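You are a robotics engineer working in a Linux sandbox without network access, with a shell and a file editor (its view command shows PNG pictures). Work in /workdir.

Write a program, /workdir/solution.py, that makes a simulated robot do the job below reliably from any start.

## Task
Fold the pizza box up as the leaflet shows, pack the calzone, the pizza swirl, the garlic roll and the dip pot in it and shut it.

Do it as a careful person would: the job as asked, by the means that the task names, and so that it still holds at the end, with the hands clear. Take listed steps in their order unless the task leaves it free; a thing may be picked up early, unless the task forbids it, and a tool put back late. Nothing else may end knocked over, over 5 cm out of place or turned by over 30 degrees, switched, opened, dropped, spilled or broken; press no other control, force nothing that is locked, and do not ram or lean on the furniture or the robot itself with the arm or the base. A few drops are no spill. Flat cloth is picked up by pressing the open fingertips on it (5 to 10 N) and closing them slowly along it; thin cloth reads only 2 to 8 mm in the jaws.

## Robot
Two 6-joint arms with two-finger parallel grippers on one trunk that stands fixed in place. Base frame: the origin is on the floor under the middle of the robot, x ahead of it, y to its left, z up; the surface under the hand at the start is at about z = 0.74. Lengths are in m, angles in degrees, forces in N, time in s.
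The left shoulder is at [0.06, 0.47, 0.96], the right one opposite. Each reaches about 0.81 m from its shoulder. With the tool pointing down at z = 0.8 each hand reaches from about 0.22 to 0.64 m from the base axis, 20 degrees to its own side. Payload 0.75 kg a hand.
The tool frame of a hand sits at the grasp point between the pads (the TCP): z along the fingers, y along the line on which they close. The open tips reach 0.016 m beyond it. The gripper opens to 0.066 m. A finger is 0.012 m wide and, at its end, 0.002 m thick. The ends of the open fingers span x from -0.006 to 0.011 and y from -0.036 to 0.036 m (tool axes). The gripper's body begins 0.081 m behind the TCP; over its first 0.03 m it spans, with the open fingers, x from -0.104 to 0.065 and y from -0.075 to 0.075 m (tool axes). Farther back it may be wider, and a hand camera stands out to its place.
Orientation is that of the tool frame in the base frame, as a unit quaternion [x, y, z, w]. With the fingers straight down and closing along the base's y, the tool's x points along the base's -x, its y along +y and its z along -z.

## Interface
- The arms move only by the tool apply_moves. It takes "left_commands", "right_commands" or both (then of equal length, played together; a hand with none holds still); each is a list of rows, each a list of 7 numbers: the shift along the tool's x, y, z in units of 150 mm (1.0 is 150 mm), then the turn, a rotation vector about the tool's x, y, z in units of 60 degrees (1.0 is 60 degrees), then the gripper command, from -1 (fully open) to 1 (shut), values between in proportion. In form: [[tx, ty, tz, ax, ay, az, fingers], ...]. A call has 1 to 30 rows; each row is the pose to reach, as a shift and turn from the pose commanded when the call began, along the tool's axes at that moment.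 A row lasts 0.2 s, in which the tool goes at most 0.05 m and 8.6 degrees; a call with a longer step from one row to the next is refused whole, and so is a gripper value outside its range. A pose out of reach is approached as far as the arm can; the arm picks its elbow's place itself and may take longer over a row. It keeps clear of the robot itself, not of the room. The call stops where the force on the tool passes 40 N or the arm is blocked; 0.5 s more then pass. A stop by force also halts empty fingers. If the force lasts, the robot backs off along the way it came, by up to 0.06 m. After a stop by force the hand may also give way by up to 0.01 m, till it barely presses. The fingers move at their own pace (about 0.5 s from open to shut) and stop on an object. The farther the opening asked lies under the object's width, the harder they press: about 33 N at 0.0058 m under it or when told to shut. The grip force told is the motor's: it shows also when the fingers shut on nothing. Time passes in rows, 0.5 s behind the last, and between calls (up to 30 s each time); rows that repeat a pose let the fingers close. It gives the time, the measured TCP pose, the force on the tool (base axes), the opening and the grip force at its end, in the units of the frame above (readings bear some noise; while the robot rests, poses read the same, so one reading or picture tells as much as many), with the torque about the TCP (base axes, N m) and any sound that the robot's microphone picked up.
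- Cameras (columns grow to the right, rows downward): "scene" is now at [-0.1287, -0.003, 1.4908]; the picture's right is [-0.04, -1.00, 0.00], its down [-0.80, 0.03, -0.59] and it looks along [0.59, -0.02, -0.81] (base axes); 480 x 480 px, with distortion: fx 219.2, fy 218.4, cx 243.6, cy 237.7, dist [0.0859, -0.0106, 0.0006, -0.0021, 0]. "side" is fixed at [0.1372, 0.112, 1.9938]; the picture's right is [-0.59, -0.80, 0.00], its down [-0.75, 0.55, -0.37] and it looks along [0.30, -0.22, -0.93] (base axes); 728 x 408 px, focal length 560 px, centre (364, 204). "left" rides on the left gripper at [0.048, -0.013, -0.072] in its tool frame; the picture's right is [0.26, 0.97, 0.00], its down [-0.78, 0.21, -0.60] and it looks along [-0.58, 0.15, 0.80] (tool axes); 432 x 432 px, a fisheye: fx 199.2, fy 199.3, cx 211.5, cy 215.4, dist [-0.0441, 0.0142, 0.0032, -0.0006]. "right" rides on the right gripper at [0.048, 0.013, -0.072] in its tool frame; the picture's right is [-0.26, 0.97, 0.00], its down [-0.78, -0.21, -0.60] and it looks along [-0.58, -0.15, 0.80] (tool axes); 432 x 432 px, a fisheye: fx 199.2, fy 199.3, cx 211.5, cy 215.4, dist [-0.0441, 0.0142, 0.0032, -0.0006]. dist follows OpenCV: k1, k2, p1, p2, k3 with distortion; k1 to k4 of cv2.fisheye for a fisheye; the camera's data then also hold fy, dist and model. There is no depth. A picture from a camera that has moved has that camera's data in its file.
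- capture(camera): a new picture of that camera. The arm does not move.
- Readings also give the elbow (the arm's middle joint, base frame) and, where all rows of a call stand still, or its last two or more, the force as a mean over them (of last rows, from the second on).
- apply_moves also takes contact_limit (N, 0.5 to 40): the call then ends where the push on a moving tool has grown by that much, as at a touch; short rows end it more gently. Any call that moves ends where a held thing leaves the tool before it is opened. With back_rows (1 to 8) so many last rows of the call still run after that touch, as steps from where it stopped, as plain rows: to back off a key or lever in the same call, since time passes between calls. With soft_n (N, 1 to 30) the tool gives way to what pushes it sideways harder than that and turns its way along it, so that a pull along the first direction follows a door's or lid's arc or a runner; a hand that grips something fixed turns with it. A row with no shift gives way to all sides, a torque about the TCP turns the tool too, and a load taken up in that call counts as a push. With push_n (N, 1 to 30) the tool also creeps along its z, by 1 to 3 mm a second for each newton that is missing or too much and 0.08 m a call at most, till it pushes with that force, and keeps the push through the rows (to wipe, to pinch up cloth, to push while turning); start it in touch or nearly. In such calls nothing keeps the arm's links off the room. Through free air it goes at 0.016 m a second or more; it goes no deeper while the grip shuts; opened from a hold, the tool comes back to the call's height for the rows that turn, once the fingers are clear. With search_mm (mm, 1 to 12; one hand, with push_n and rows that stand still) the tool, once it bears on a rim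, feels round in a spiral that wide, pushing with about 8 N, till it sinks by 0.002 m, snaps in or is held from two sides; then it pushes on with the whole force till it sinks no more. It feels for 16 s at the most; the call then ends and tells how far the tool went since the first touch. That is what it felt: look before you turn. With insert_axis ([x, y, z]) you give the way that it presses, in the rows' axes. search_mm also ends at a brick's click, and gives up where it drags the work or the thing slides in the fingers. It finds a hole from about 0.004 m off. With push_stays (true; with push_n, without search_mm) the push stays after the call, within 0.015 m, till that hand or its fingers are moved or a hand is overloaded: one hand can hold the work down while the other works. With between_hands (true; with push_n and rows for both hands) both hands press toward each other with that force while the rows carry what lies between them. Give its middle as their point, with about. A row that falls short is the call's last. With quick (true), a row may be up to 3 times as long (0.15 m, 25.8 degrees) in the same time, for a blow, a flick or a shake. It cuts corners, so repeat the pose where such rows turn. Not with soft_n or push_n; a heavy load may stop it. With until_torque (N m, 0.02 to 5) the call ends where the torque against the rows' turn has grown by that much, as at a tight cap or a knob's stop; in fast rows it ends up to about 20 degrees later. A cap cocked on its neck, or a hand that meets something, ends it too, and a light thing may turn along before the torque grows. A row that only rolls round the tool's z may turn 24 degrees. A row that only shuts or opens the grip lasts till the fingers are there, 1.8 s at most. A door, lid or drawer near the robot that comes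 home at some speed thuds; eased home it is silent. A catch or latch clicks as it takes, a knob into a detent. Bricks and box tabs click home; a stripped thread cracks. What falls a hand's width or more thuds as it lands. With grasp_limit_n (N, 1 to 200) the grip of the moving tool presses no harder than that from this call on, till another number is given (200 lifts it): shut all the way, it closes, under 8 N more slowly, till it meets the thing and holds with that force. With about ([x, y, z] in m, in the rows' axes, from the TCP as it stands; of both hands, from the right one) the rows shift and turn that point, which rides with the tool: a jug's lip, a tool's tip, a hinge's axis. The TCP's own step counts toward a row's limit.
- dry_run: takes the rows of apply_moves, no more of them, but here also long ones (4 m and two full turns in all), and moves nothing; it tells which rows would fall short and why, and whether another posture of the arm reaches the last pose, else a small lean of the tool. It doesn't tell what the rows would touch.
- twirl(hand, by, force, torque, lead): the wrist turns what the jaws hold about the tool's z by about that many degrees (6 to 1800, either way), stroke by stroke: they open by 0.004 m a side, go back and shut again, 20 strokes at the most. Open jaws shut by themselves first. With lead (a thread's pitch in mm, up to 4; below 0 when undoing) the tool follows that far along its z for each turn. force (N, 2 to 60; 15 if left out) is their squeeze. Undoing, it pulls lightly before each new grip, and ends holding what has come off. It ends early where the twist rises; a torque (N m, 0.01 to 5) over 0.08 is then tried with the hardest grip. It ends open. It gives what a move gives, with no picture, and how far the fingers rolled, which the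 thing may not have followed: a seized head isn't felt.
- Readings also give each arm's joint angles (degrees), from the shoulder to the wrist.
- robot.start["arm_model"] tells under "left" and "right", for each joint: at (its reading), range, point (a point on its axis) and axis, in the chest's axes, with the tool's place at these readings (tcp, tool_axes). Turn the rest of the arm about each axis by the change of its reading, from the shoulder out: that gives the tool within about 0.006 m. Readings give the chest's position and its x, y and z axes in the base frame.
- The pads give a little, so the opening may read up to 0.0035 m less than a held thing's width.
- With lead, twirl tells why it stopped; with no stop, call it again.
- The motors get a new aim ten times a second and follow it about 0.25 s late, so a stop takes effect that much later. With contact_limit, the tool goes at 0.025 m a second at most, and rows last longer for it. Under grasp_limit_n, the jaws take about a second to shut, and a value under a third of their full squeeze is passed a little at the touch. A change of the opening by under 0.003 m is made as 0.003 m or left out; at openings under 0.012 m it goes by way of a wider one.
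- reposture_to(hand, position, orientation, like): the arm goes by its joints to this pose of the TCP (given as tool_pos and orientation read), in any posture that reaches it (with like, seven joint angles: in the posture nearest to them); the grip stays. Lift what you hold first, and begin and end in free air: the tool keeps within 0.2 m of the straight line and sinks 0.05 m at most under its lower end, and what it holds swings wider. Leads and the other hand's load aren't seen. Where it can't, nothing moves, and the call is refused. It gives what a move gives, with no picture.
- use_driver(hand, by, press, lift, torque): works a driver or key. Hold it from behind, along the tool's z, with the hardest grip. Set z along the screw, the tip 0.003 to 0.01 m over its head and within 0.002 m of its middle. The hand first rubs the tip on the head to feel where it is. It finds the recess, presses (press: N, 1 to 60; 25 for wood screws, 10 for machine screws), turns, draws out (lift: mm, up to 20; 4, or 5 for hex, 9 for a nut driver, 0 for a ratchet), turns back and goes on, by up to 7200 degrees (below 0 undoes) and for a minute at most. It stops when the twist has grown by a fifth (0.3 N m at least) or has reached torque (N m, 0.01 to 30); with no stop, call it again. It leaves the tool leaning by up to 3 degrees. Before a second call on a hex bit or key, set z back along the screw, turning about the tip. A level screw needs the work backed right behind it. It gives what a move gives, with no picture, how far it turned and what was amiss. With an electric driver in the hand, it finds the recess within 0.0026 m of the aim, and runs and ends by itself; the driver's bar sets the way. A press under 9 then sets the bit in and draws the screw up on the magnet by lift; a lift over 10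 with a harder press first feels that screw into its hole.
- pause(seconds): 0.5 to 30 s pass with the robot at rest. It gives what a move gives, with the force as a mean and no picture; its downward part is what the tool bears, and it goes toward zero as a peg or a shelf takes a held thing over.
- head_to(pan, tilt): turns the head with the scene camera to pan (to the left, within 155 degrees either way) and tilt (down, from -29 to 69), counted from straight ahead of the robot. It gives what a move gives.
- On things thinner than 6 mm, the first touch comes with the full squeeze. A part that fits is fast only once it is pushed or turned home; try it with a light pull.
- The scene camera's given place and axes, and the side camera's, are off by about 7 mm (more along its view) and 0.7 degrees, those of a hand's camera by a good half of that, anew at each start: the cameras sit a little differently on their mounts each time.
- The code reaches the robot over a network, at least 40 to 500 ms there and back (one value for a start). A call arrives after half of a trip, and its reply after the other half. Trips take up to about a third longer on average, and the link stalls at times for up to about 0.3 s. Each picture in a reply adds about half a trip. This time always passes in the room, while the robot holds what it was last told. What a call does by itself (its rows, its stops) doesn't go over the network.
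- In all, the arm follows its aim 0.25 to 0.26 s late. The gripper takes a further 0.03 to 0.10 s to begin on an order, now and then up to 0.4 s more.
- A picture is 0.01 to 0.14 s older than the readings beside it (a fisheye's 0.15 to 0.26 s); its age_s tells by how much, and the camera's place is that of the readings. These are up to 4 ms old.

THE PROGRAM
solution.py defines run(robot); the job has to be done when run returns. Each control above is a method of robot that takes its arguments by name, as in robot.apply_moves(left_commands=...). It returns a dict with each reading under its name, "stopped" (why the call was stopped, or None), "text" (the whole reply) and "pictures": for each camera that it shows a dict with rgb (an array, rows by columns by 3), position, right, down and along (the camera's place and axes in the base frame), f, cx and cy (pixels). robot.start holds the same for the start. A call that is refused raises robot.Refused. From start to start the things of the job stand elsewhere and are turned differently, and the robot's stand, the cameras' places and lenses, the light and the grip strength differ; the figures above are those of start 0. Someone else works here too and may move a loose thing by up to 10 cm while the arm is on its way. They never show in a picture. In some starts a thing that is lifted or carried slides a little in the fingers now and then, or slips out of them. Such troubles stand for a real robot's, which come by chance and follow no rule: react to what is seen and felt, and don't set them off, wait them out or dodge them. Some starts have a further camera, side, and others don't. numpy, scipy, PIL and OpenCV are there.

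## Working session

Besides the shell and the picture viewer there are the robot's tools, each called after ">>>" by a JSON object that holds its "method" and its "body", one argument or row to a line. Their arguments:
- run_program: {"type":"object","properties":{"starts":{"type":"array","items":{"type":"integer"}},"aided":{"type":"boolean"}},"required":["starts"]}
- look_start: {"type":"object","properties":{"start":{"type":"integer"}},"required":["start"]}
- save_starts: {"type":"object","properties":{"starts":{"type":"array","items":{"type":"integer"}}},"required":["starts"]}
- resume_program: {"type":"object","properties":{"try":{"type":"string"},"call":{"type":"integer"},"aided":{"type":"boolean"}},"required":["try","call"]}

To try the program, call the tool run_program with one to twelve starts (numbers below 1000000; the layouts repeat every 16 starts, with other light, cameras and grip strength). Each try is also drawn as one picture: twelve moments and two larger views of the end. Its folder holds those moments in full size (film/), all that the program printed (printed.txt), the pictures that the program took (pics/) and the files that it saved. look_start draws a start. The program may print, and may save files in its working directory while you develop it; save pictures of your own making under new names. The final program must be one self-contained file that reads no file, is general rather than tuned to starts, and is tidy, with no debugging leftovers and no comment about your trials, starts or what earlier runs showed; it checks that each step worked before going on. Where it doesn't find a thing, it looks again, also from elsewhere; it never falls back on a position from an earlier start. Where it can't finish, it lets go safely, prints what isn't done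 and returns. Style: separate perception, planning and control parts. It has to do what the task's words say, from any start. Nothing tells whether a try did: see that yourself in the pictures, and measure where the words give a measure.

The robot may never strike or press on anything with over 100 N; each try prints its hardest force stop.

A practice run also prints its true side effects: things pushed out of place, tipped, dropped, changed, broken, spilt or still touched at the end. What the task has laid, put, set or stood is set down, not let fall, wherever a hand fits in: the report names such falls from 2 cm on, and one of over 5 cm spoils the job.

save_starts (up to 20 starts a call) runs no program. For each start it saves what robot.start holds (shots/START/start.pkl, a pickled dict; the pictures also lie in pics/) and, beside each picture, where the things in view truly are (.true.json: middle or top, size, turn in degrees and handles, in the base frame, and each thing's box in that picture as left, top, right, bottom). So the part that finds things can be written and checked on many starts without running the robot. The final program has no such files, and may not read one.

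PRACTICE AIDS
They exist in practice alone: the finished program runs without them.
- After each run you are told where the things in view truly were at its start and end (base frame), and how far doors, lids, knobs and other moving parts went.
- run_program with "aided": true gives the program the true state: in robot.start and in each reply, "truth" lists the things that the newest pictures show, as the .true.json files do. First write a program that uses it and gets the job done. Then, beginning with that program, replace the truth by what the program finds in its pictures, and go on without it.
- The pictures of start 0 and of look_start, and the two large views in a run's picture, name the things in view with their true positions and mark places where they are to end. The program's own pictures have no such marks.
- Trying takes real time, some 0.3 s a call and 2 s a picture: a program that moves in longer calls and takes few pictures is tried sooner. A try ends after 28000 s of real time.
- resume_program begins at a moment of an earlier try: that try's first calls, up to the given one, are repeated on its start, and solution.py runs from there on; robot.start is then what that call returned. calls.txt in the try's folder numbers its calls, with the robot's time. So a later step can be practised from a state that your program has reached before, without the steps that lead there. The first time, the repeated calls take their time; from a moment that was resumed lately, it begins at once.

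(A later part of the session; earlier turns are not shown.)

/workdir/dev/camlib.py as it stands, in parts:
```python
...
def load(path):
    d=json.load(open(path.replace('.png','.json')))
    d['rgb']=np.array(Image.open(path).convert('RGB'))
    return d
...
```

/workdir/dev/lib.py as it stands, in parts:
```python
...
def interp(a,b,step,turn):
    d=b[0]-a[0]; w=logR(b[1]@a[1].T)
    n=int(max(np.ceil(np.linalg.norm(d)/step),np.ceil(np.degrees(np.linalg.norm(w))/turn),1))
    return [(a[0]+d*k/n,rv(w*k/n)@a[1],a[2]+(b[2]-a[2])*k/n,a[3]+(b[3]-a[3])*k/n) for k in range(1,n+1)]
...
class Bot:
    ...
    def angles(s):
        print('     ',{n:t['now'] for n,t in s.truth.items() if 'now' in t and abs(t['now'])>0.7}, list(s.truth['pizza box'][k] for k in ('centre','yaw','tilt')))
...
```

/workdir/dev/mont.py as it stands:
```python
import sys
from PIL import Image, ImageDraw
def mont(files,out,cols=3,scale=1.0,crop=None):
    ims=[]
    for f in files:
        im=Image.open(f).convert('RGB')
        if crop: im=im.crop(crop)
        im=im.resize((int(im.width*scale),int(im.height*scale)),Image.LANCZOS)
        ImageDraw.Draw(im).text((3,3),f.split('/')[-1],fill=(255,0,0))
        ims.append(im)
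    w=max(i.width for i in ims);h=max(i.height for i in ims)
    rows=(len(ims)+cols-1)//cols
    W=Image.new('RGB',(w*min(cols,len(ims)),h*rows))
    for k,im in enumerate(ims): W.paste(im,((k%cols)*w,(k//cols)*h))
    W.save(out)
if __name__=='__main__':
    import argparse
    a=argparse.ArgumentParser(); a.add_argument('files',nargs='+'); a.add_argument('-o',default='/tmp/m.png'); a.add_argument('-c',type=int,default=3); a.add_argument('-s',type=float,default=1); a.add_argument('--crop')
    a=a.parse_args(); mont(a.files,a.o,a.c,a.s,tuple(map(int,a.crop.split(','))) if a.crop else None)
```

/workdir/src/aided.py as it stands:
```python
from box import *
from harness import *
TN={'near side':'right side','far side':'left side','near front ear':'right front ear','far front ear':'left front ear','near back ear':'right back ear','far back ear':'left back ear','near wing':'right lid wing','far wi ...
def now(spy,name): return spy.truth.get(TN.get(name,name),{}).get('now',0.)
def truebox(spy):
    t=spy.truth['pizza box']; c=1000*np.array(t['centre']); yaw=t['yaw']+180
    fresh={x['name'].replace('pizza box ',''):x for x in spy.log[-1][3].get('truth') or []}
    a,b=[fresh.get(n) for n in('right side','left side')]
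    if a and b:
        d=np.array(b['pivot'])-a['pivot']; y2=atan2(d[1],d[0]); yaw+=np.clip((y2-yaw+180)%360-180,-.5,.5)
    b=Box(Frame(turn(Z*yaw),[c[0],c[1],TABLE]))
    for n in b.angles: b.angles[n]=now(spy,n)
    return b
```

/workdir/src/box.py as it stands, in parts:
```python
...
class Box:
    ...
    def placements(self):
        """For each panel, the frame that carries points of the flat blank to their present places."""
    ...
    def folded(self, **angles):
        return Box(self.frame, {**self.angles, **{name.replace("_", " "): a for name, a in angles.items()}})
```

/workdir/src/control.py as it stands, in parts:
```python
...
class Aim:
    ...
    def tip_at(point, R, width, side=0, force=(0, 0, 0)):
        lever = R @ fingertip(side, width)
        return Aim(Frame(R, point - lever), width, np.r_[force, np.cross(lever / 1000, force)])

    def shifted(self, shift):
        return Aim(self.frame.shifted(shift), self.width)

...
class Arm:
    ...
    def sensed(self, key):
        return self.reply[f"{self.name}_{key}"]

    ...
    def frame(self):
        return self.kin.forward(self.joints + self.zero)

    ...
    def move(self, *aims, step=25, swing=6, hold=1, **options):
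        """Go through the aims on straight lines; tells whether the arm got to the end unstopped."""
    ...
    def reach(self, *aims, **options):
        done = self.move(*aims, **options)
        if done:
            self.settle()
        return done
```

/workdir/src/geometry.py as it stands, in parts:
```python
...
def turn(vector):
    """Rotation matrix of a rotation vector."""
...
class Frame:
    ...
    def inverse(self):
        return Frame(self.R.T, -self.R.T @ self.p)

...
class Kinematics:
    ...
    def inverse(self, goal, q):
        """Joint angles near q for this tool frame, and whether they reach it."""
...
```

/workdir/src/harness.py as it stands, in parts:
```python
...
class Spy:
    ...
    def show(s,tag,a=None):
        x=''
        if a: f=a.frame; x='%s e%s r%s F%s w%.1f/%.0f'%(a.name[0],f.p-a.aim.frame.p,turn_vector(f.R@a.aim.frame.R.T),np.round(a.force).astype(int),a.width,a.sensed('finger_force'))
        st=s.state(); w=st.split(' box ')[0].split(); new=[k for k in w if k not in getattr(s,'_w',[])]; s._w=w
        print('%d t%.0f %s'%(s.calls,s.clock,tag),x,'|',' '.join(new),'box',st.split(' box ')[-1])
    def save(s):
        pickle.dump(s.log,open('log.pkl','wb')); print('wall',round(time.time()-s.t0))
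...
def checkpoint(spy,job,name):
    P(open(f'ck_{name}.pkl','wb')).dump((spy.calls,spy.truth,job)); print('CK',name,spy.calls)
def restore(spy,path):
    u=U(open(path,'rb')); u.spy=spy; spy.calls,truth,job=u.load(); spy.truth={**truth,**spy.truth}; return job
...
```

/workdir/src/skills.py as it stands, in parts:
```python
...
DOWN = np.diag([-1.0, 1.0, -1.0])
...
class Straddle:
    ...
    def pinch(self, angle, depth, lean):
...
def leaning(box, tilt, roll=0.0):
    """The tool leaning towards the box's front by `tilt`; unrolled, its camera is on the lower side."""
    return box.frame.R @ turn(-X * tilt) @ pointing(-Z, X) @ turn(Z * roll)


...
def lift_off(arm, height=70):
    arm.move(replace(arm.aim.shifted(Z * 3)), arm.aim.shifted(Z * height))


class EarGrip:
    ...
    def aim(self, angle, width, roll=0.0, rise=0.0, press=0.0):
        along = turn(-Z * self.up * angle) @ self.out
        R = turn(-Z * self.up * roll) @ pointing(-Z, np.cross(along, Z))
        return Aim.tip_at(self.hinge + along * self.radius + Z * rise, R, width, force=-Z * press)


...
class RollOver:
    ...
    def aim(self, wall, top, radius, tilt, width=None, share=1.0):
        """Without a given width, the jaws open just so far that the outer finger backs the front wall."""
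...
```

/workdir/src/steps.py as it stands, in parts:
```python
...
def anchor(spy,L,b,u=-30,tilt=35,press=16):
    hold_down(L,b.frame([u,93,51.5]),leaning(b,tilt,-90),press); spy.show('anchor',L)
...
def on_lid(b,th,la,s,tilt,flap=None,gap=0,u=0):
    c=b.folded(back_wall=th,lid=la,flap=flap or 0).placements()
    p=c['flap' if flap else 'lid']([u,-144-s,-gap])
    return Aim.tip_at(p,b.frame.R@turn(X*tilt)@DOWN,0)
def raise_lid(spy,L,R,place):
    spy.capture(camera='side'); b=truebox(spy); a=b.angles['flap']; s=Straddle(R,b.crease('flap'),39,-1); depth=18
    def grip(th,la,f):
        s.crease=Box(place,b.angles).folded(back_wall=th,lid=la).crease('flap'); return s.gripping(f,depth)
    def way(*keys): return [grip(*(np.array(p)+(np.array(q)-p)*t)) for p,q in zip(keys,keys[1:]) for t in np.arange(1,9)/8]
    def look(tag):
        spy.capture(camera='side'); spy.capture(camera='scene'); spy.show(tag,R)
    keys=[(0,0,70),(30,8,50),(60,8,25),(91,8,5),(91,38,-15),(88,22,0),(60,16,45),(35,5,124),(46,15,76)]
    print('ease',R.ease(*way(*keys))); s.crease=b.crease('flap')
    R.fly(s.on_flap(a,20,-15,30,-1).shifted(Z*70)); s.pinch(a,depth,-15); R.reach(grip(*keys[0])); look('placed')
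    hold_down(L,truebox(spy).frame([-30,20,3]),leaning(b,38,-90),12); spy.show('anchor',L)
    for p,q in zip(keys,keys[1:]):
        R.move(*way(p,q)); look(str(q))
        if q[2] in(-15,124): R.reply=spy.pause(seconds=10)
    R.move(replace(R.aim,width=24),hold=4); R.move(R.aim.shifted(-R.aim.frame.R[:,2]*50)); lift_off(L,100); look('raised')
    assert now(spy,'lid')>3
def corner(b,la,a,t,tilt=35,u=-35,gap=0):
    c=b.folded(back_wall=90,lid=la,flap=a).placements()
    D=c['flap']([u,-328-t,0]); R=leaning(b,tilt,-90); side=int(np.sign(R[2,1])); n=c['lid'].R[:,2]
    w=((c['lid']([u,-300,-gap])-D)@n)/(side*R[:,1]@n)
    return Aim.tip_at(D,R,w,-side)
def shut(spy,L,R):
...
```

>>> {"method": "resume_program", "body": {
  "try": "040_start9",
  "call": 709,
  "aided": true
}}

```text
start 9: the program ran to its end; ended at 1560 s after 104 calls; force stops 0; side effects: pizza box lid is still touched; picture: runs/044_start9/film.png
truly, at the start (base frame, m): pizza box middle [0.403, -0.21, 0.741], turned 172.0 degrees; calzone middle [0.349, 0.12, 0.762], turned -84.0 degrees; pizza box inside top [0.403, -0.211, 0.743], turned 172.0 degrees; pizza swirl middle [0.429, 0.12, 0.76], turned -50.0 degrees; garlic roll middle [0.509, 0.121, 0.762], turned -90.0 degrees; dip pot middle [0.587, 0.122, 0.762], turned -80.0 degrees; cooling board middle [0.469, 0.121, 0.745], turned -90.0 degrees; folded class t-shirt middle [0.426, 0.323, 0.791], turned -90.0 degrees; pizza box right front ear middle [0.307, -0.072, 0.741], turned to -0.0 degrees (shut 90.0, open 0.0); folded class t-shirt middle [0.428, 0.33, 0.771], turned -89.0 degrees; pizza box right side middle [0.289, -0.193, 0.741], turned to 0.0 degrees (shut 90.0, open 0.0); pizza box inner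 wall middle [0.429, -0.036, 0.741], turned to 0.0 degrees (shut 90.0, open 0.0); folded class t-shirt middle [0.416, 0.324, 0.75], turned -91.0 degrees; pizza box wall top middle [0.425, -0.063, 0.741], turned to -0.0 degrees (shut 90.0, open 0.0); pizza box front wall middle [0.421, -0.09, 0.741], turned to -0.0 degrees (shut 90.0, open 0.0); pizza box right back ear middle [0.272, -0.312, 0.741], turned to 0.0 degrees (shut 90.0, open 0.0)
truly, at the end (base frame, m): pizza box middle [0.385, -0.106, 0.741], turned 162.0 degrees; calzone middle [0.348, 0.122, 0.762], turned -84.0 degrees; pizza box inside top [0.384, -0.108, 0.743], turned 162.0 degrees; pizza swirl middle [0.428, 0.122, 0.76], turned -50.0 degrees; garlic roll middle [0.508, 0.123, 0.762], turned -90.0 degrees; dip pot middle [0.586, 0.123, 0.762], turned -80.0 degrees; pizza box lid flap middle [0.409, -0.029, 0.858], turned to 57.0 degrees (shut 90.0, open 0.0); pizza box wall top middle [0.413, -0.017, 0.79], turned to 81.2 degrees (shut 90.0, open 0.0); pizza box inner wall middle [0.412, -0.021, 0.767], turned to 97.9 degrees (shut 90.0, open 0.0); pizza box front wall middle [0.414, -0.014, 0.766], turned to 89.5 degrees (shut 90.0, open 0.0); pizza box lid middle [0.379, -0.124, 0.829], turned to 69.9 degrees (shut 90.0, open 0.0); pizza box right lid wing middle [0.299, -0.087, 0.813], turned to 89.0 degrees (shut 90.0, open 0.0); pizza box back wall middle [0.355, -0.2, 0.766], turned to 84.6 degrees (shut 90.0, open 0.0); pizza box right back ear middle [0.295, -0.175, 0.765], turned to 92.2 degrees (shut 90.0, open 0.0); pizza box right side middle [0.297, -0.079, 0.766], turned to 90.0 degrees (shut 90.0, open 0.0); pizza box left back ear middle [0.418, -0.214, 0.766], turned to 91.5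 degrees (shut 90.0, open 0.0)
truly, parts that move: pizza box right front ear turns from 90 (shut) to 0 (open) degrees: -0 at the start, -0 to -0 on the way, -0 at the end; pizza box right side turns from 90 (shut) to 0 (open) degrees: 0 at the start, 0 to 90.1 on the way, 90 at the end; pizza box inner wall turns from 90 (shut) to 0 (open) degrees: 0 at the start, 0 to 98.4 on the way, 97.9 at the end; pizza box wall top turns from 90 (shut) to 0 (open) degrees: -0 at the start, -0 to 81.2 on the way, 81.2 at the end; pizza box front wall turns from 90 (shut) to 0 (open) degrees: -0 at the start, -0 to 90.6 on the way, 89.5 at the end; pizza box right back ear turns from 90 (shut) to 0 (open) degrees: 0 at the start, 0 to 96.3 on the way, 92.2 at the end; pizza box lid flap turns from 90 (shut) to 0 (open) degrees: 44.9 at the start, -14.1 to 119.5 on the way, 57 at the end; pizza box lid turns from 90 (shut) to 0 (open) degrees: 0 at the start, 0 to 85.4 on the way, 69.9 at the end
10  -2] w24.1/0 | BW=34 LID=22 FL=71 box 378 -114 741 yaw -14 tilt 0
CK b 759
766 t1478 anchor l e[ 0.3 -0.4  0.2] r[ 1.2 -2.1 -2.2] F[-3  1 14] w0.0/22 |  box 378 -114 742 yaw -14 tilt 0
772 t1485 third r e[-1.4 -1.9 -0.1] r[-0.2 -0.2  0.1] F[ 0 -1 -6] w0.0/23 | LID=31 box 379 -114 742 yaw -14 tilt 0
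      hinge v -129
774 t1488 up r e[-1.1 -2.5 -0.1] r[-0.8 -0.5 -0. ] F[-7 -4  0] w0.0/23 | LID=43 box 379 -114 742 yaw -14 tilt 0
      hinge v -111
776 t1489 38 r e[ 0.3 -2.7 -0.3] r[-0.9 -0.3  0.1] F[-6 -6  1] w0.0/23 | LID=48 box 379 -114 742 yaw -14 tilt 0
      hinge v -104
778 t1491 58 r e[ 0.4 -3.   0.9] r[-0.7 -0.2 -0.3] F[-7 -6  4] w0.0/23 | fBE=90 LID=56 box 379 -114 742 yaw -14 tilt 0
      hinge v -96
782 t1496 68 r e[ 0.9 -2.6  0.3] r[-0.7 -0.3 -0.3] F[-6 -5  4] w0.0/23 | BW=90 LID=67 box 379 -113 741 yaw -13 tilt 0
      hinge v -96
[-0.1 -0.6 -0.8] 34.638814863084555
789 t1504 corner l e[-0.2 -0.1 -0.9] r[-0.   0.4  0.2] F[ 0 -2  2] w35.0/0 | LID=70 box 380 -126 741 yaw -13 tilt 0
      hinge v -96
CK c 789
794 t1511 stop r e[ 0.3 -0.2 -0.2] r[-0.1  0.1 -0.2] F[ 1 -5  0] w0.0/22 | fBE=89 BW=85 LID=75 box 387 -116 741 yaw -16 tilt 0
      hinge v -101
796 t1513 (71, 85) l e[16.  13.1  0.4] r[ 0.6 -0.4  1.3] F[-6 18  5] w34.0/0 | nBE=89 LID=76 box 389 -117 742 yaw -17 tilt 0
      hinge v -101
798 t1515 (73, 104) l e[19.8 15.2  0.2] r[ 0.6 -0.5  1.7] F[-6 18  5] w28.9/0 | BW=86 LID=83 FL=70 box 391 -118 751 yaw -18 tilt 5
      hinge v -103
800 t1516 (78, 104) l e[6.9 4.2 1.2] r[-0.1 -0.   0.9] F[2 2 6] w30.3/1 | LID=81 FL=89 box 388 -115 742 yaw -18 tilt 0
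      hinge v -100
802 t1518 (81, 100) l e[6.5 1.4 8.7] r[-0.5 -0.2  0.6] F[ 0  2 12] w29.6/4 | FL=90 box 388 -115 741 yaw -18 tilt 0
      hinge v -100
CK d 802
804 t1522 home l e[ 0.4 -3.3 10. ] r[-0.5 -0.7 -0.3] F[ 1 -3 15] w51.3/3 | fBE=92 FW=91 BW=91 nBE=92 LID=85 FL=48 box 386 -114 741 yaw -17 tilt 0
      hinge v -96
807 t1526 off l e[ -0.8   1.5 -10.9] r[ 1.1  0.5 -0.2] F[ 0  0 -5] w50.3/0 | fBE=93 FW=90 BW=85 nBE=94 LID=71 FL=57 box 385 -106 741 yaw -18 tilt 0
      hinge v -101
809 t1537 wait l e[ 0.4  1.  -7.6] r[ 0.7  0.3 -0.1] F[ 1 -2 -4] w50.3/0 | fBE=92 nBE=93 box 385 -106 741 yaw -18 tilt 0
      hinge v -101
811 t1548 wait l e[ 1.4  0.8 -5.4] r[ 0.6  0.3 -0. ] F[ 2 -3 -2] w50.3/0 | nBE=92 LID=70 box 385 -106 741 yaw -18 tilt 0
      hinge v -102
813 t1559 wait l e[ 2.1  0.9 -4.3] r[0.4 0.1 0. ] F[ 2 -3 -2] w50.3/0 |  box 385 -106 741 yaw -18 tilt 0
      hinge v -102
wall 88
```

```bash
cd /workdir; head -13 runs/044_start9/printed.txt;  python3 dev/mont.py $(ls runs/044_start9/pics/*side.png | sed -n '2p;6p;9p;11p;18p;19p') -c 3 -s 1.2 --crop 230,110,600,408
```

```text
ease 21.818779610262354
723 t1404 placed r e[-0.2 -0.8  0.2] r[-0.2 -0.  -0.5] F[-1 -1  5] w5.4/6 | fS=90 fBE=85 fFE=90 FW=90 WT=81 IW=98 nS=90 fW=90 nBE=85 nFE=90 nW=89 FL=63 box 385 -114 742 yaw -10 tilt 0
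728 t1413 anchor l e[-0.7 -0.5 -0. ] r[ 0.9 -2.  -2.5] F[-4  4 13] w0.0/21 | fS=89 box 385 -114 741 yaw -10 tilt 0
731 t1416 (30, 8, 50) r e[-0.7 -0.8 -0.5] r[-0.1 -0.6 -0.1] F[ 2  2 -9] w5.4/6 | LID=11 FL=46 box 382 -116 741 yaw -12 tilt 0
734 t1419 (60, 8, 25) r e[ 0.6 -6.6 -2. ] r[-1.1 -0.6 -0.9] F[-5 -5 -8] w5.4/6 | BW=57 nBE=88 LID=10 FL=27 box 377 -120 742 yaw -15 tilt 0
737 t1422 (91, 8, 5) r e[ 17.6 -17.1   5.4] r[-1.1 -3.  -3.4] F[  0 -10   1] w4.4/30 | BW=85 nBE=89 FL=10 box 375 -121 745 yaw -16 tilt 2
740 t1425 (91, 38, -15) r e[ 34.1 -23.2   6.3] r[-1.  -4.2 -4.8] F[  2 -16  -1] w4.1/30 | BW=70 nBE=90 LID=58 FL=-14 box 374 -122 749 yaw -17 tilt 5
744 t1439 (88, 22, 0) r e[ 17.9 -13.1   0.2] r[-1.7 -3.6 -3.7] F[12 10  2] w4.4/30 | fBE=89 BW=66 LID=46 FL=-1 box 373 -123 749 yaw -17 tilt 4
747 t1442 (60, 16, 45) r e[ 4.  -3.5 -1.1] r[-0.5 -2.1 -1.8] F[ 8 10 -3] w4.1/30 | BW=51 LID=26 FL=43 box 375 -121 743 yaw -16 tilt 1
750 t1445 (35, 5, 124) r e[2.3 3.6 0.4] r[ 0.5 -2.2  1. ] F[ 0  7 -1] w2.0/30 | LID=15 FL=119 box 380 -118 742 yaw -12 tilt 0
754 t1459 (46, 15, 76) r e[5.5 0.  0.4] r[-0.7 -3.3 -0.3] F[ 2  4 -9] w3.1/30 | LID=16 FL=75 box 378 -119 741 yaw -14 tilt 0
759 t1464 raised r e[ 3.5 -3.5  2.9] r[-0.9 -2.7 -0.4] F[ -5 -10  -2] w24.1/0 | BW=34 LID=22 FL=71 box 378 -114 741 yaw -14 tilt 0
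CK b 759
```

View /tmp/m.png

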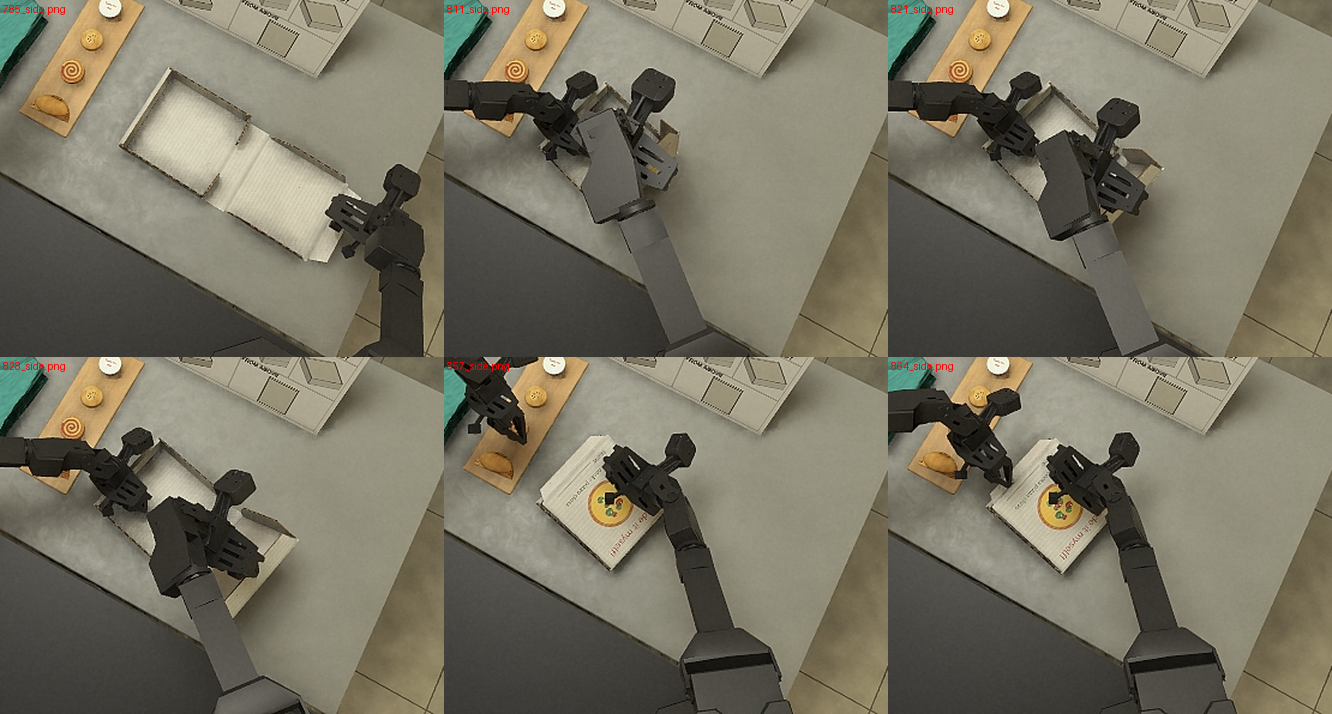

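```bash
cd /workdir; python3 - <<'E'
import pickle,sys
l=pickle.load(open('runs/044_start9/log.pkl','rb'))
for c,n,kw,r in l:
    if 715<=c<=736 and 'right_commands' in kw:
        print(c,[round(33*(1-x[6]),1) for x in kw['right_commands']],kw.get('grasp_limit_n'),r['right_grip_width'],r['right_finger_force'])
E
python3 dev/mont.py runs/044_start9/pics/857_side.png runs/042_start9/pics/851_side.png -c 2 -s 5 --crop 215,135,345,265
```

```text
715 [32.0, 32.0, 32.0, 32.0] None 0.032 0.1
716 [32.0, 32.0] None 0.032 0.0
717 [32.0, 32.0] None 0.032 0.0
718 [16.0, 13.9, 11.7, 9.4, 7.0, 0.0, 0.0, 0.0, 0.0] 200 0.0048 4.6
719 [0.0, 0.0, 0.0, 0.0, 0.0] None 0.0051 4.7
720 [0.0, 0.0] None 0.0051 5.4
721 [0.0, 0.0] None 0.0054 6.1
729 [0.0, 0.0, 0.0, 0.0, 0.0, 0.0, 0.0, 0.0, 0.0] None 0.0054 5.9
732 [0.0, 0.0, 0.0, 0.0, 0.0, 0.0, 0.0, 0.0, 0.0] None 0.0054 6.4
735 [0.0, 0.0, 0.0, 0.0, 0.0, 0.0, 0.0, 0.0, 0.0] None 0.0044 29.8
```

View /tmp/m.png

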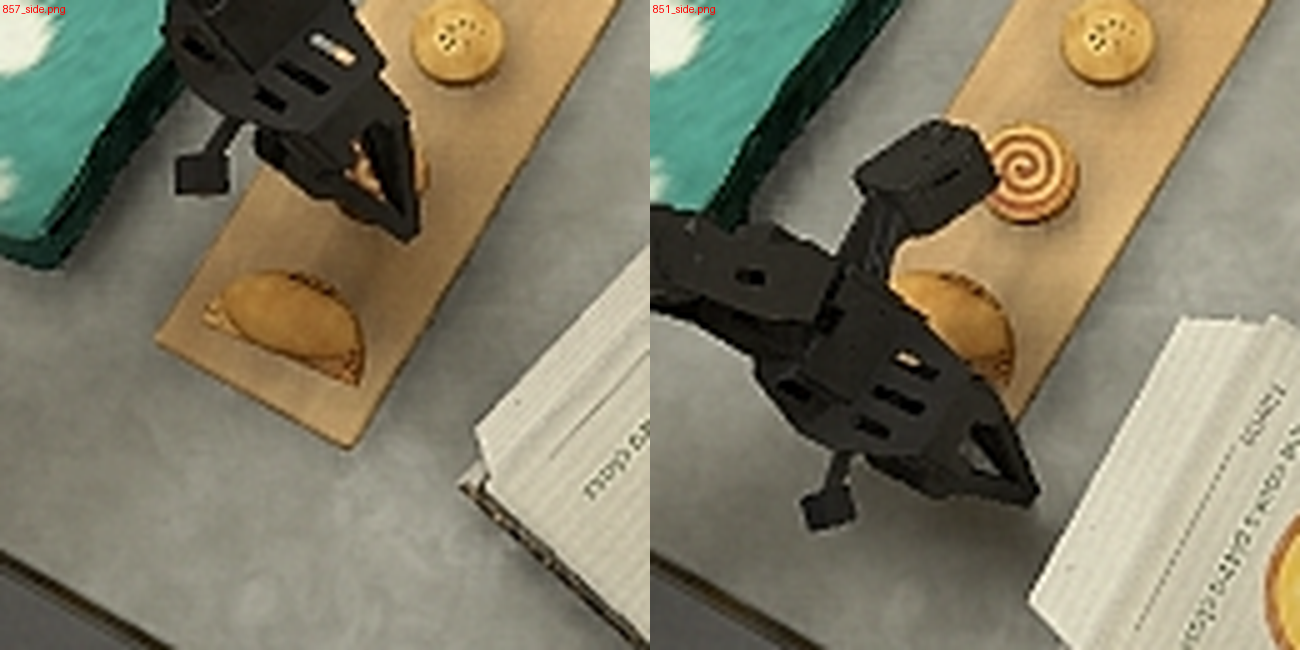

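```bash
cd /workdir; python3 - <<'E'
s=open('src/steps.py').read()
s=s[:s.index('def corner')]
s=s.replace("def raise_lid(spy,L,R,place):\n    spy.capture(camera='side'); b=truebox(spy);","def raise_lid(spy,L,R):\n    spy.capture(camera='side'); b=truebox(spy); place=b.frame;")
s=s.replace("s.pinch(a,depth,-15); R.reach(grip(*keys[0])); look('placed')","s.pinch(a,depth,-15); look('placed')\n    if R.sensed('finger_force')<15: R.move(replace(R.aim,width=14),hold=3); R.move(replace(R.aim,width=0),hold=5); look('again')")
s=s.replace("(35,5,124),(46,15,76)","(35,5,129),(46,15,76)").replace("in(-15,124)","in(-15,129)")
s+='''def shut(spy,L,R,tilt=38):
    spy.capture(camera='side'); b=truebox(spy); a=b.angles['flap']; th0,la0=b.angles['back wall'],b.angles['lid']
    def look(tag,arm):
        r=spy.capture(camera='side'); spy.show(tag+' hinge v %d'%truebox(spy).frame.inverse()(1000*np.array(spy.truth['lid']['pivot']))[1],arm)
    anchor(spy,L,b,-35,tilt,12); back=-b.frame.R[:,1]
    way=[on_lid(b,th,la0,140,np.interp(th,[40,90],[60,50]),u=40) for th in np.linspace(th0,90,9)]
    R.fly(way[0].shifted(back*70+Z*60)); R.reach(way[0].shifted(back*40)); R.move(*way[:4]); look('third',R); R.move(*way[4:]); look('up',R)
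    push=lambda la: on_lid(b,90,la,140+la/8,np.interp(la,[20,60],[50,40]),u=40)
    R.move(*[push(la) for la in (22,30,38)]); look('38',R); R.move(*[push(la) for la in (45,52)]); look('52',R)
    horn=lambda v,z: Aim.tip_at(b.frame([-35,v,z]),leaning(b,tilt,-90),0)
    L.move(horn(93,57)); L.move(horn(82,55),horn(76,45)); L.reach(horn(81,46)); look('hooked',L)
    checkpoint(spy,(L,R),'c')
    for la in (60,66,69,72,75,78,81,83):
        R.move(push(la),step=5); look(str(la),L)
    checkpoint(spy,(L,R),'d')
    L.move(L.aim.shifted(-L.aim.frame.R[:,2]*20),L.aim.shifted(-L.aim.frame.R[:,2]*60),step=5); look('out',L)
    R.move(push(90),replace(push(90),wrench=np.r_[0,0,-5,0,0,0]),step=5,hold=3); look('home',R)
    lift_off(R,80); look('off',R)
    for k in range(3): L.reply=spy.pause(seconds=10); look('wait',L)
    print(spy.truth['lid']['now'],spy.truth['back wall']['now'])
'''
open('src/steps.py','w').write(s)
E
cat > solution.py <<'E'
import sys; sys.path.insert(0,'/workdir/src')
from steps import *
def run(robot):
    spy=Spy(robot)
    try: go(spy)
    finally: spy.save()
def go(spy):
    L,R=restore(spy,'/workdir/runs/041_start9/ck_a.pkl')
    raise_lid(spy,L,R); checkpoint(spy,(L,R),'b')
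    R.fly(Aim.tip_at(np.array([360,-480,1020]),turn(X*50)@DOWN,0))
    shut(spy,L,R)
E
```

```text
(no output)
```

>>> {"method": "resume_program", "body": {
  "try": "041_start9",
  "call": 723,
  "aided": true
}}

```text
start 9: the program crashed; ended at 1527 s after 83 calls; force stops 1, the hardest at 40 N; side effects: pizza box lid is still touched; pizza box roll is still touched; pizza box flap is still touched; picture: runs/045_start9/film.png
truly, at the start (base frame, m): pizza box middle [0.403, -0.21, 0.741], turned 172.0 degrees; calzone middle [0.349, 0.12, 0.762], turned -84.0 degrees; pizza box inside top [0.403, -0.211, 0.743], turned 172.0 degrees; pizza swirl middle [0.429, 0.12, 0.76], turned -50.0 degrees; garlic roll middle [0.509, 0.121, 0.762], turned -90.0 degrees; dip pot middle [0.587, 0.122, 0.762], turned -80.0 degrees; cooling board middle [0.469, 0.121, 0.745], turned -90.0 degrees; folded class t-shirt middle [0.426, 0.323, 0.791], turned -90.0 degrees; pizza box right front ear middle [0.307, -0.072, 0.741], turned to -0.0 degrees (shut 90.0, open 0.0); folded class t-shirt middle [0.428, 0.33, 0.771], turned -89.0 degrees; pizza box right side middle [0.289, -0.193, 0.741], turned to 0.0 degrees (shut 90.0, open 0.0); pizza box inner wall middle [0.429, -0.036, 0.741], turned to 0.0 degrees (shut 90.0, open 0.0); folded class t-shirt middle [0.416, 0.324, 0.75], turned -91.0 degrees; pizza box wall top middle [0.425, -0.063, 0.741], turned to -0.0 degrees (shut 90.0, open 0.0); pizza box front wall middle [0.421, -0.09, 0.741], turned to -0.0 degrees (shut 90.0, open 0.0); pizza box right back ear middle [0.272, -0.312, 0.741], turned to 0.0 degrees (shut 90.0, open 0.0)
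truly, at the end (base frame, m): pizza box middle [0.338, -0.091, 0.741], turned -174.0 degrees; calzone middle [0.348, 0.122, 0.762], turned -84.0 degrees; pizza box inside top [0.339, -0.092, 0.743], turned -174.0 degrees; pizza swirl middle [0.428, 0.122, 0.76], turned -50.0 degrees; garlic roll middle [0.508, 0.123, 0.762], turned -90.0 degrees; dip pot middle [0.586, 0.123, 0.762], turned -80.0 degrees; pizza box wall top middle [0.328, 0.002, 0.79], turned to 84.2 degrees (shut 90.0, open 0.0); pizza box front wall middle [0.328, 0.006, 0.766], turned to 89.4 degrees (shut 90.0, open 0.0); pizza box lid middle [0.34, -0.11, 0.83], turned to 69.5 degrees (shut 90.0, open 0.0); pizza box lid flap middle [0.33, -0.013, 0.859], turned to 62.7 degrees (shut 90.0, open 0.0); pizza box left lid wing middle [0.426, -0.089, 0.814], turned to 90.0 degrees (shut 90.0, open 0.0); pizza box right side middle [0.247, -0.101, 0.766], turned to 90.1 degrees (shut 90.0, open 0.0); pizza box left side middle [0.43, -0.081, 0.766], turned to 89.3 degrees (shut 90.0, open 0.0); pizza box right lid wing middle [0.252, -0.108, 0.814], turned to 89.0 degrees (shut 90.0, open 0.0); pizza box left back ear middle [0.413, -0.177, 0.766], turned to 89.1 degrees (shut 90.0, open 0.0); pizza box back wall middle [0.349, -0.189, 0.766], turned to 84.1 degrees (shut 90.0, open 0.0)
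truly, parts that move: pizza box right front ear turns from 90 (shut) to 0 (open) degrees: -0 at the start, -0 to -0 on the way, -0 at the end; pizza box right side turns from 90 (shut) to 0 (open) degrees: 0 at the start, 0 to 90.1 on the way, 90.1 at the end; pizza box inner wall turns from 90 (shut) to 0 (open) degrees: 0 at the start, 0 to 98.4 on the way, 98.2 at the end; pizza box wall top turns from 90 (shut) to 0 (open) degrees: -0 at the start, -0 to 84.2 on the way, 84.2 at the end; pizza box front wall turns from 90 (shut) to 0 (open) degrees: -0 at the start, -0 to 89.6 on the way, 89.4 at the end; pizza box right back ear turns from 90 (shut) to 0 (open) degrees: 0 at the start, 0 to 90 on the way, 90 at the end; pizza box lid flap turns from 90 (shut) to 0 (open) degrees: 44.9 at the start, -13.3 to 125.5 on the way, 62.7 at the end; pizza box lid turns from 90 (shut) to 0 (open) degrees: 0 at the start, -0.5 to 69.5 on the way, 69.5 at the end
aw 2 tilt 0
CK b 770
777 t1498 anchor l e[ 1.6 -0.4  0.2] r[ 0.2 -1.2 -1. ] F[-1  1 12] w0.0/22 |  box 316 -108 742 yaw 2 tilt 0
783 t1505 third hinge v -125 r e[-2.  -1.6 -1.4] r[-0.3 -0.5  0.7] F[-1 -2 -7] w0.0/23 | LID=20 box 316 -108 741 yaw 2 tilt 0
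785 t1507 up hinge v -107 r e[-1.  -3.8 -0.3] r[-0.6 -1.2  0.5] F[-7 -4  0] w0.0/23 | LID=28 box 316 -108 741 yaw 2 tilt 0
787 t1509 38 hinge v -96 r e[-0.8 -3.1 -0.6] r[-0.6 -1.2  0.9] F[-7 -6  1] w0.0/24 | LID=36 box 316 -108 741 yaw 2 tilt 0
789 t1510 52 hinge v -96 r e[ 0.7 -3.9 -1. ] r[-0.8 -1.1  0.8] F[-7 -7  1] w0.0/23 | BW=90 LID=50 box 316 -108 742 yaw 2 tilt 0
795 t1516 hooked hinge v -96 l e[ 2.6  2.  -1.3] r[0.  0.1 0.3] F[ 3 -8 -3] w0.0/22 | LID=49 box 319 -103 741 yaw 1 tilt 0
CK c 795
797 t1518 60 hinge v -96 l e[ 2.6  2.  -1.3] r[0.  0.1 0.3] F[ 3 -8 -3] w0.0/22 | LID=57 box 319 -101 741 yaw 2 tilt 0
799 t1520 66 hinge v -96 l e[ 2.6  2.  -1.3] r[0.  0.1 0.3] F[ 3 -8 -3] w0.0/22 | LID=62 FL=72 box 321 -100 741 yaw 3 tilt 0
801 t1522 69 hinge v -96 l e[ 2.6  2.  -1.3] r[0.  0.1 0.3] F[ 3 -8 -3] w0.0/22 | FL=71 box 327 -98 741 yaw 5 tilt 0
803 t1524 72 hinge v -96 l e[ 2.6  2.  -1.3] r[0.  0.1 0.3] F[ 3 -8 -3] w0.0/22 | FW=89 box 330 -96 741 yaw 5 tilt 0
805 t1525 75 hinge v -97 l e[ 2.6  2.  -1.3] r[0.  0.1 0.3] F[ 3 -8 -3] w0.0/22 | BW=89 WT=83 LID=64 FL=69 box 335 -93 741 yaw 6 tilt 0
STOP 806 stopped in row 3 (right hand): the force on the tool passed its limit at 40 N (the readings are from after the
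wall 73
Traceback (most recent call last):
  File "solution.py", line 5, in run
    try: go(spy)
         ~~^^^^^
  File "solution.py", line 11, in go
    shut(spy,L,R)
    ~~~~^^^^^^^^^
  File "/workdir/src/steps.py", line 85, in shut
    R.move(push(la),step=5); look(str(la),L)
    ~~~~~~^^^^^^^^^^^^^^^^^
  File "/workdir/src/control.py", line 156, in move
    return self.play(path, angles, hold, **options)
           ~~~~~~~~~^^^^^^^^^^^^^^^^^^^^^^^^^^^^^^^
  File "/workdir/src/control.py", line 167, in play
    return self.send(rows + rows[-1:] * hold, **options)
           ~~~~~~~~~^^^^^^^^^^^^^^^^^^^^^^^^^^^^^^^^^^^^
  File "/workdir/src/control.py", line 185, in send
    if STRICT: raise Failure("stopped")
               ^^^^^^^^^^^^^^^^^^^^^^^^
geometry.Failure: stopped
```

```bash
cd /workdir; head -16 runs/045_start9/printed.txt
```

```text
ease 22.04710495593372
734 t1423 placed r e[1.2 0.9 3.6] r[ 0.4 -0.8  1.3] F[ 5 -2  4] w2.0/29 | fS=89 fBE=85 fFE=90 FW=90 WT=81 IW=98 nS=90 fW=90 nBE=85 nFE=90 nW=89 FL=74 box 316 -110 742 yaw 1 tilt 0
739 t1432 anchor l e[-0.8 -0.  -0.3] r[ 0.3 -1.1 -1.6] F[-3  5 14] w0.0/22 |  box 316 -110 741 yaw 1 tilt 0
742 t1434 (30, 8, 50) r e[-2.4 -0.8 -1. ] r[-0.1 -0.3  0.7] F[-1  1 -9] w2.0/30 | LID=12 FL=50 box 315 -110 741 yaw 1 tilt 0
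745 t1438 (60, 8, 25) r e[-3.4 -4.8 -1.3] r[-1.2 -0.4  0.7] F[-9 -7 -4] w2.0/30 | BW=55 nBE=87 FL=28 box 316 -110 741 yaw 1 tilt 0
748 t1441 (91, 8, 5) r e[-5.4 -1.5  2.7] r[-0.9 -0.8  0.9] F[-10 -10  -1] w2.0/30 | fBE=89 BW=87 nBE=89 FL=7 box 316 -110 741 yaw 2 tilt 0
751 t1444 (91, 38, -15) r e[-7.9  2.   3.4] r[-0.7 -0.9  1.2] F[-12 -15  -2] w2.0/31 | fBE=90 BW=90 nBE=90 LID=38 FL=-13 box 316 -110 741 yaw 2 tilt 0
755 t1458 (88, 22, 0) r e[-6.1  2.4 -1.7] r[-1.4 -1.1  0.5] F[ 3 13  2] w2.0/30 | BW=77 LID=35 box 317 -110 741 yaw 2 tilt 0
758 t1461 (60, 16, 45) r e[-2.7  1.1 -0.3] r[-0.7 -1.1  0.1] F[ 4 10  1] w2.0/30 | BW=53 LID=24 FL=45 box 317 -110 741 yaw 2 tilt 0
761 t1464 (35, 5, 129) r e[0.7 5.4 0.5] r[ 0.6 -0.7  1.4] F[-2  7 -1] w2.0/30 | LID=10 FL=125 box 317 -111 742 yaw 2 tilt 0
765 t1478 (46, 15, 76) r e[ 0.6 -0.3 -0.8] r[-0.9 -1.4  0.4] F[-2  1 -8] w2.0/30 | LID=14 FL=78 box 318 -111 742 yaw 2 tilt 0
770 t1484 raised r e[ 2.7 -2.9  3.1] r[-1.  -2.2 -0.4] F[-6 -9 -2] w24.1/0 | BW=42 FL=74 box 316 -108 741 yaw 2 tilt 0
CK b 770
777 t1498 anchor l e[ 1.6 -0.4  0.2] r[ 0.2 -1.2 -1. ] F[-1  1 12] w0.0/22 |  box 316 -108 742 yaw 2 tilt 0
783 t1505 third hinge v -125 r e[-2.  -1.6 -1.4] r[-0.3 -0.5  0.7] F[-1 -2 -7] w0.0/23 | LID=20 box 316 -108 741 yaw 2 tilt 0
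785 t1507 up hinge v -107 r e[-1.  -3.8 -0.3] r[-0.6 -1.2  0.5] F[-7 -4  0] w0.0/23 | LID=28 box 316 -108 741 yaw 2 tilt 0
```

```bash
cd /workdir; python3 dev/mont.py $(ls runs/045_start9/pics/*side.png | tail -5 | sed -n '1p;3p;5p') -c 3 -s 2.2 --crop 230,150,440,360
```

```text
(no output)
```

View /tmp/m.png

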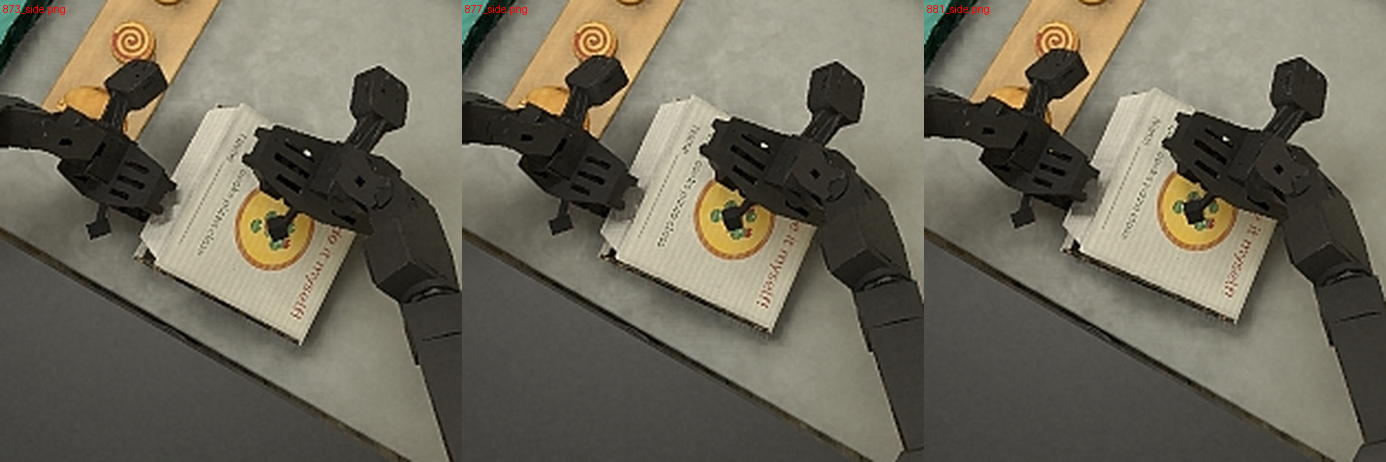

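```bash
cd /workdir; cat > solution.py <<'E'
import sys; sys.path.insert(0,'/workdir/src')
from steps import *
def run(robot):
    spy=Spy(robot)
    try: go(spy)
    finally: spy.save()
def go(spy):
    L,R=restore(spy,'/workdir/runs/045_start9/ck_c.pkl')
    def look(tag,arm):
        r=spy.capture(camera='side'); spy.show(tag+' hinge v %d'%truebox(spy).frame.inverse()(1000*np.array(spy.truth['lid']['pivot']))[1],arm)
    L.move(L.aim.shifted(-L.aim.frame.R[:,2]*25),L.aim.shifted([0,70,40]))
    spy.capture(camera='side'); b=truebox(spy); a=b.angles['flap']
    push=lambda la: on_lid(b,90,la,140+la/8,np.interp(la,[20,60],[50,40]),u=40)
    R.move(push(56),push(62),push(70)); look('70',R)
    b=truebox(spy)
    def tuck(la,f,t=20,tilt=55):
        return Aim.tip_at(b.folded(back_wall=90,lid=la,flap=f).placements()['flap']([-25,-328-t,-1]),leaning(b,tilt,-90),0)
    c=tuck(69,a+3); L.reach(c.shifted([0,40,45])); L.reach(c.shifted([0,12,10])); L.reach(c,step=6); look('touch',L)
    stop=lambda gap,up=0: Aim.tip_at(b.frame([-25,-98-gap,38+up]),b.frame.R@turn(X*35)@DOWN,0)
    R.move(R.aim.shifted(Z*15),stop(30,90)); look('R off',L); R.move(stop(30)); R.reach(stop(1),step=10); look('stop',R)
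    checkpoint(spy,(L,R),'a')
    for la,f in [(70,85),(71,97),(73,110),(77,108),(81,104)]:
        L.move(tuck(la,f),step=4); look(str((la,f)),L)
    L.move(L.aim.shifted([0,15,8]),step=4); look('let go',L)
    L.reply=spy.pause(seconds=5); look('wait',L)
    L.move(L.aim.shifted([0,40,50]))
    home=lambda la: on_lid(b,90,la,168,30)
    R.move(stop(15),stop(15,80),home(72)); R.move(home(80),home(90),replace(home(90),wrench=np.r_[0,0,-5,0,0,0]),step=5,hold=3); look('home',R)
    lift_off(R,80); look('off',R)
    for k in range(3): L.reply=spy.pause(seconds=20); look('wait',L); print(spy.truth['lid']['now'],spy.truth['back wall']['now'],spy.truth['lid flap']['now'])
E
```

```text
(no output)
```

>>> {"method": "resume_program", "body": {
  "try": "045_start9",
  "call": 795,
  "aided": true
}}

```text
start 9: the program crashed; ended at 1565 s after 38 calls; force stops 1, the hardest at 40 N; side effects: pizza box lid is still touched; pizza box flap is still touched; picture: runs/046_start9/film.png
truly, at the start (base frame, m): pizza box middle [0.403, -0.21, 0.741], turned 172.0 degrees; calzone middle [0.349, 0.12, 0.762], turned -84.0 degrees; pizza box inside top [0.403, -0.211, 0.743], turned 172.0 degrees; pizza swirl middle [0.429, 0.12, 0.76], turned -50.0 degrees; garlic roll middle [0.509, 0.121, 0.762], turned -90.0 degrees; dip pot middle [0.587, 0.122, 0.762], turned -80.0 degrees; cooling board middle [0.469, 0.121, 0.745], turned -90.0 degrees; folded class t-shirt middle [0.426, 0.323, 0.791], turned -90.0 degrees; pizza box right front ear middle [0.307, -0.072, 0.741], turned to -0.0 degrees (shut 90.0, open 0.0); folded class t-shirt middle [0.428, 0.33, 0.771], turned -89.0 degrees; pizza box right side middle [0.289, -0.193, 0.741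], turned to 0.0 degrees (shut 90.0, open 0.0); pizza box inner wall middle [0.429, -0.036, 0.741], turned to 0.0 degrees (shut 90.0, open 0.0); folded class t-shirt middle [0.416, 0.324, 0.75], turned -91.0 degrees; pizza box wall top middle [0.425, -0.063, 0.741], turned to -0.0 degrees (shut 90.0, open 0.0); pizza box front wall middle [0.421, -0.09, 0.741], turned to -0.0 degrees (shut 90.0, open 0.0); pizza box right back ear middle [0.272, -0.312, 0.741], turned to 0.0 degrees (shut 90.0, open 0.0)
truly, at the end (base frame, m): pizza box middle [0.343, 0.009, 0.741], turned -176.0 degrees; calzone middle [0.356, 0.174, 0.762], turned -90.0 degrees; pizza box inside top [0.343, 0.007, 0.743], turned -176.0 degrees; pizza swirl middle [0.435, 0.167, 0.76], turned -55.0 degrees; garlic roll middle [0.515, 0.16, 0.762], turned -96.0 degrees; dip pot middle [0.593, 0.152, 0.762], turned -86.0 degrees; pizza box lid middle [0.344, -0.013, 0.843], turned to 53.5 degrees (shut 90.0, open 0.0); pizza box lid flap middle [0.339, 0.067, 0.878], turned to 107.6 degrees (shut 90.0, open 0.0); pizza box wall top middle [0.336, 0.102, 0.79], turned to 80.8 degrees (shut 90.0, open 0.0); pizza box right lid wing middle [0.256, -0.006, 0.83], turned to 89.0 degrees (shut 90.0, open 0.0); pizza box inner wall middle [0.336, 0.098, 0.767], turned to 98.2 degrees (shut 90.0, open 0.0); pizza box front wall middle [0.336, 0.105, 0.766], turned to 89.5 degrees (shut 90.0, open 0.0); pizza box left lid wing middle [0.43, 0.006, 0.83], turned to 90.0 degrees (shut 90.0, open 0.0); pizza box back wall middle [0.349, -0.088, 0.766], turned to 90.6 degrees (shut 90.0, open 0.0); pizza box right back ear middle [0.285, -0.088, 0.765], turned to 92.4 degrees (shut 90.0, open 0.0); pizza box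 right side middle [0.251, 0.002, 0.766], turned to 90.0 degrees (shut 90.0, open 0.0)
truly, parts that move: pizza box right front ear turns from 90 (shut) to 0 (open) degrees: -0 at the start, -0 to -0 on the way, -0 at the end; pizza box right side turns from 90 (shut) to 0 (open) degrees: 0 at the start, 0 to 90.1 on the way, 90 at the end; pizza box inner wall turns from 90 (shut) to 0 (open) degrees: 0 at the start, 0 to 98.4 on the way, 98.2 at the end; pizza box wall top turns from 90 (shut) to 0 (open) degrees: -0 at the start, -0 to 80.8 on the way, 80.8 at the end; pizza box front wall turns from 90 (shut) to 0 (open) degrees: -0 at the start, -0 to 89.6 on the way, 89.5 at the end; pizza box right back ear turns from 90 (shut) to 0 (open) degrees: 0 at the start, 0 to 92.4 on the way, 92.4 at the end; pizza box left lid wing turns from 90 (shut) to 0 (open) degrees: 90.1 at the start, 90 to 90.1 on the way, 90 at the end; pizza box lid turns from 90 (shut) to 0 (open) degrees: -0 at the start, -0 to 67.7 on the way, 53.5 at the end

809 t1532 touch hinge v -96 l e[ 1.1 -0.2 -0.1] r[-0.1  0.1  0.3] F[1 0 2] w0.0/22 | LID=68 FL=75 box 324 -94 741 yaw 3 tilt 0
811 t1534 R off hinge v -96 l e[ 1.1 -0.2 -0.1] r[-0.1  0.1  0.3] F[1 0 2] w0.0/22 | LID=67 FL=74 box 323 -94 741 yaw 3 tilt 0
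816 t1540 stop hinge v -96 r e[-2.7 -0.1 -1.5] r[-0.2  0.3  0.9] F[ 1 -1  3] w0.0/23 | FL=78 box 323 -94 741 yaw 3 tilt 0
CK a 816
818 t1542 (70, 85) hinge v -96 l e[ 0.2 -0.4  1.3] r[-0.2  0.3 -0. ] F[-4  7  5] w0.0/22 | LID=68 FL=82 box 323 -94 741 yaw 3 tilt 0
820 t1543 (71, 97) hinge v -123 l e[-0.9 -0.9  0.4] r[-0.1  0.  -0.4] F[-2  4  5] w0.0/22 | BW=57 LID=39 box 324 -69 741 yaw 1 tilt 0
822 t1545 (73, 110) hinge v -123 l e[-0.9 -0.7  0.1] r[ 0.   0.2 -0.4] F[-4  5  5] w0.0/21 |  box 324 -69 741 yaw 1 tilt 0
824 t1547 (77, 108) hinge v -123 l e[-0.3  0.7 -0.7] r[-0.1  0.1 -0.2] F[ 1 -1  5] w0.0/22 |  box 324 -69 741 yaw 1 tilt 0
826 t1549 (81, 104) hinge v -123 l e[-0.1  0.9 -1.3] r[ 0.   0.2 -0.2] F[-1  0  4] w0.0/22 |  box 324 -69 741 yaw 1 tilt 0
828 t1551 let go hinge v -123 l e[-0.6  1.7 -3.1] r[ 0.5  0.1 -0.3] F[ 3 -7 -6] w0.0/22 |  box 324 -69 741 yaw 1 tilt 0
830 t1557 wait hinge v -122 l e[-0.5  2.2 -2.6] r[ 0.5  0.1 -0.3] F[ 4 -6 -6] w0.0/22 |  box 324 -69 741 yaw 1 tilt 0
STOP 833 stopped in row 10 (right hand): the force on the tool passed its limit at 40 N (the readings are from after th
wall 26
Traceback (most recent call last):
  File "solution.py", line 5, in run
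    try: go(spy)
         ~~^^^^^
  File "solution.py", line 28, in go
    R.move(stop(15),stop(15,80),home(72)); R.move(home(80),home(90),replace(home(90),wrench=np.r_[0,0,-5,0,0,0]),step=5,hold=3); look('home',R)
                                           ~~~~~~^^^^^^^^^^^^^^^^^^^^^^^^^^^^^^^^^^^^^^^^^^^^^^^^^^^^^^^^^^^^^^^^^^^^^^^^^^^^^^
  File "/workdir/src/control.py", line 156, in move
    return self.play(path, angles, hold, **options)
           ~~~~~~~~~^^^^^^^^^^^^^^^^^^^^^^^^^^^^^^^
  File "/workdir/src/control.py", line 167, in play
    return self.send(rows + rows[-1:] * hold, **options)
           ~~~~~~~~~^^^^^^^^^^^^^^^^^^^^^^^^^^^^^^^^^^^^
  File "/workdir/src/control.py", line 185, in send
    if STRICT: raise Failure("stopped")
               ^^^^^^^^^^^^^^^^^^^^^^^^
geometry.Failure: stopped
```

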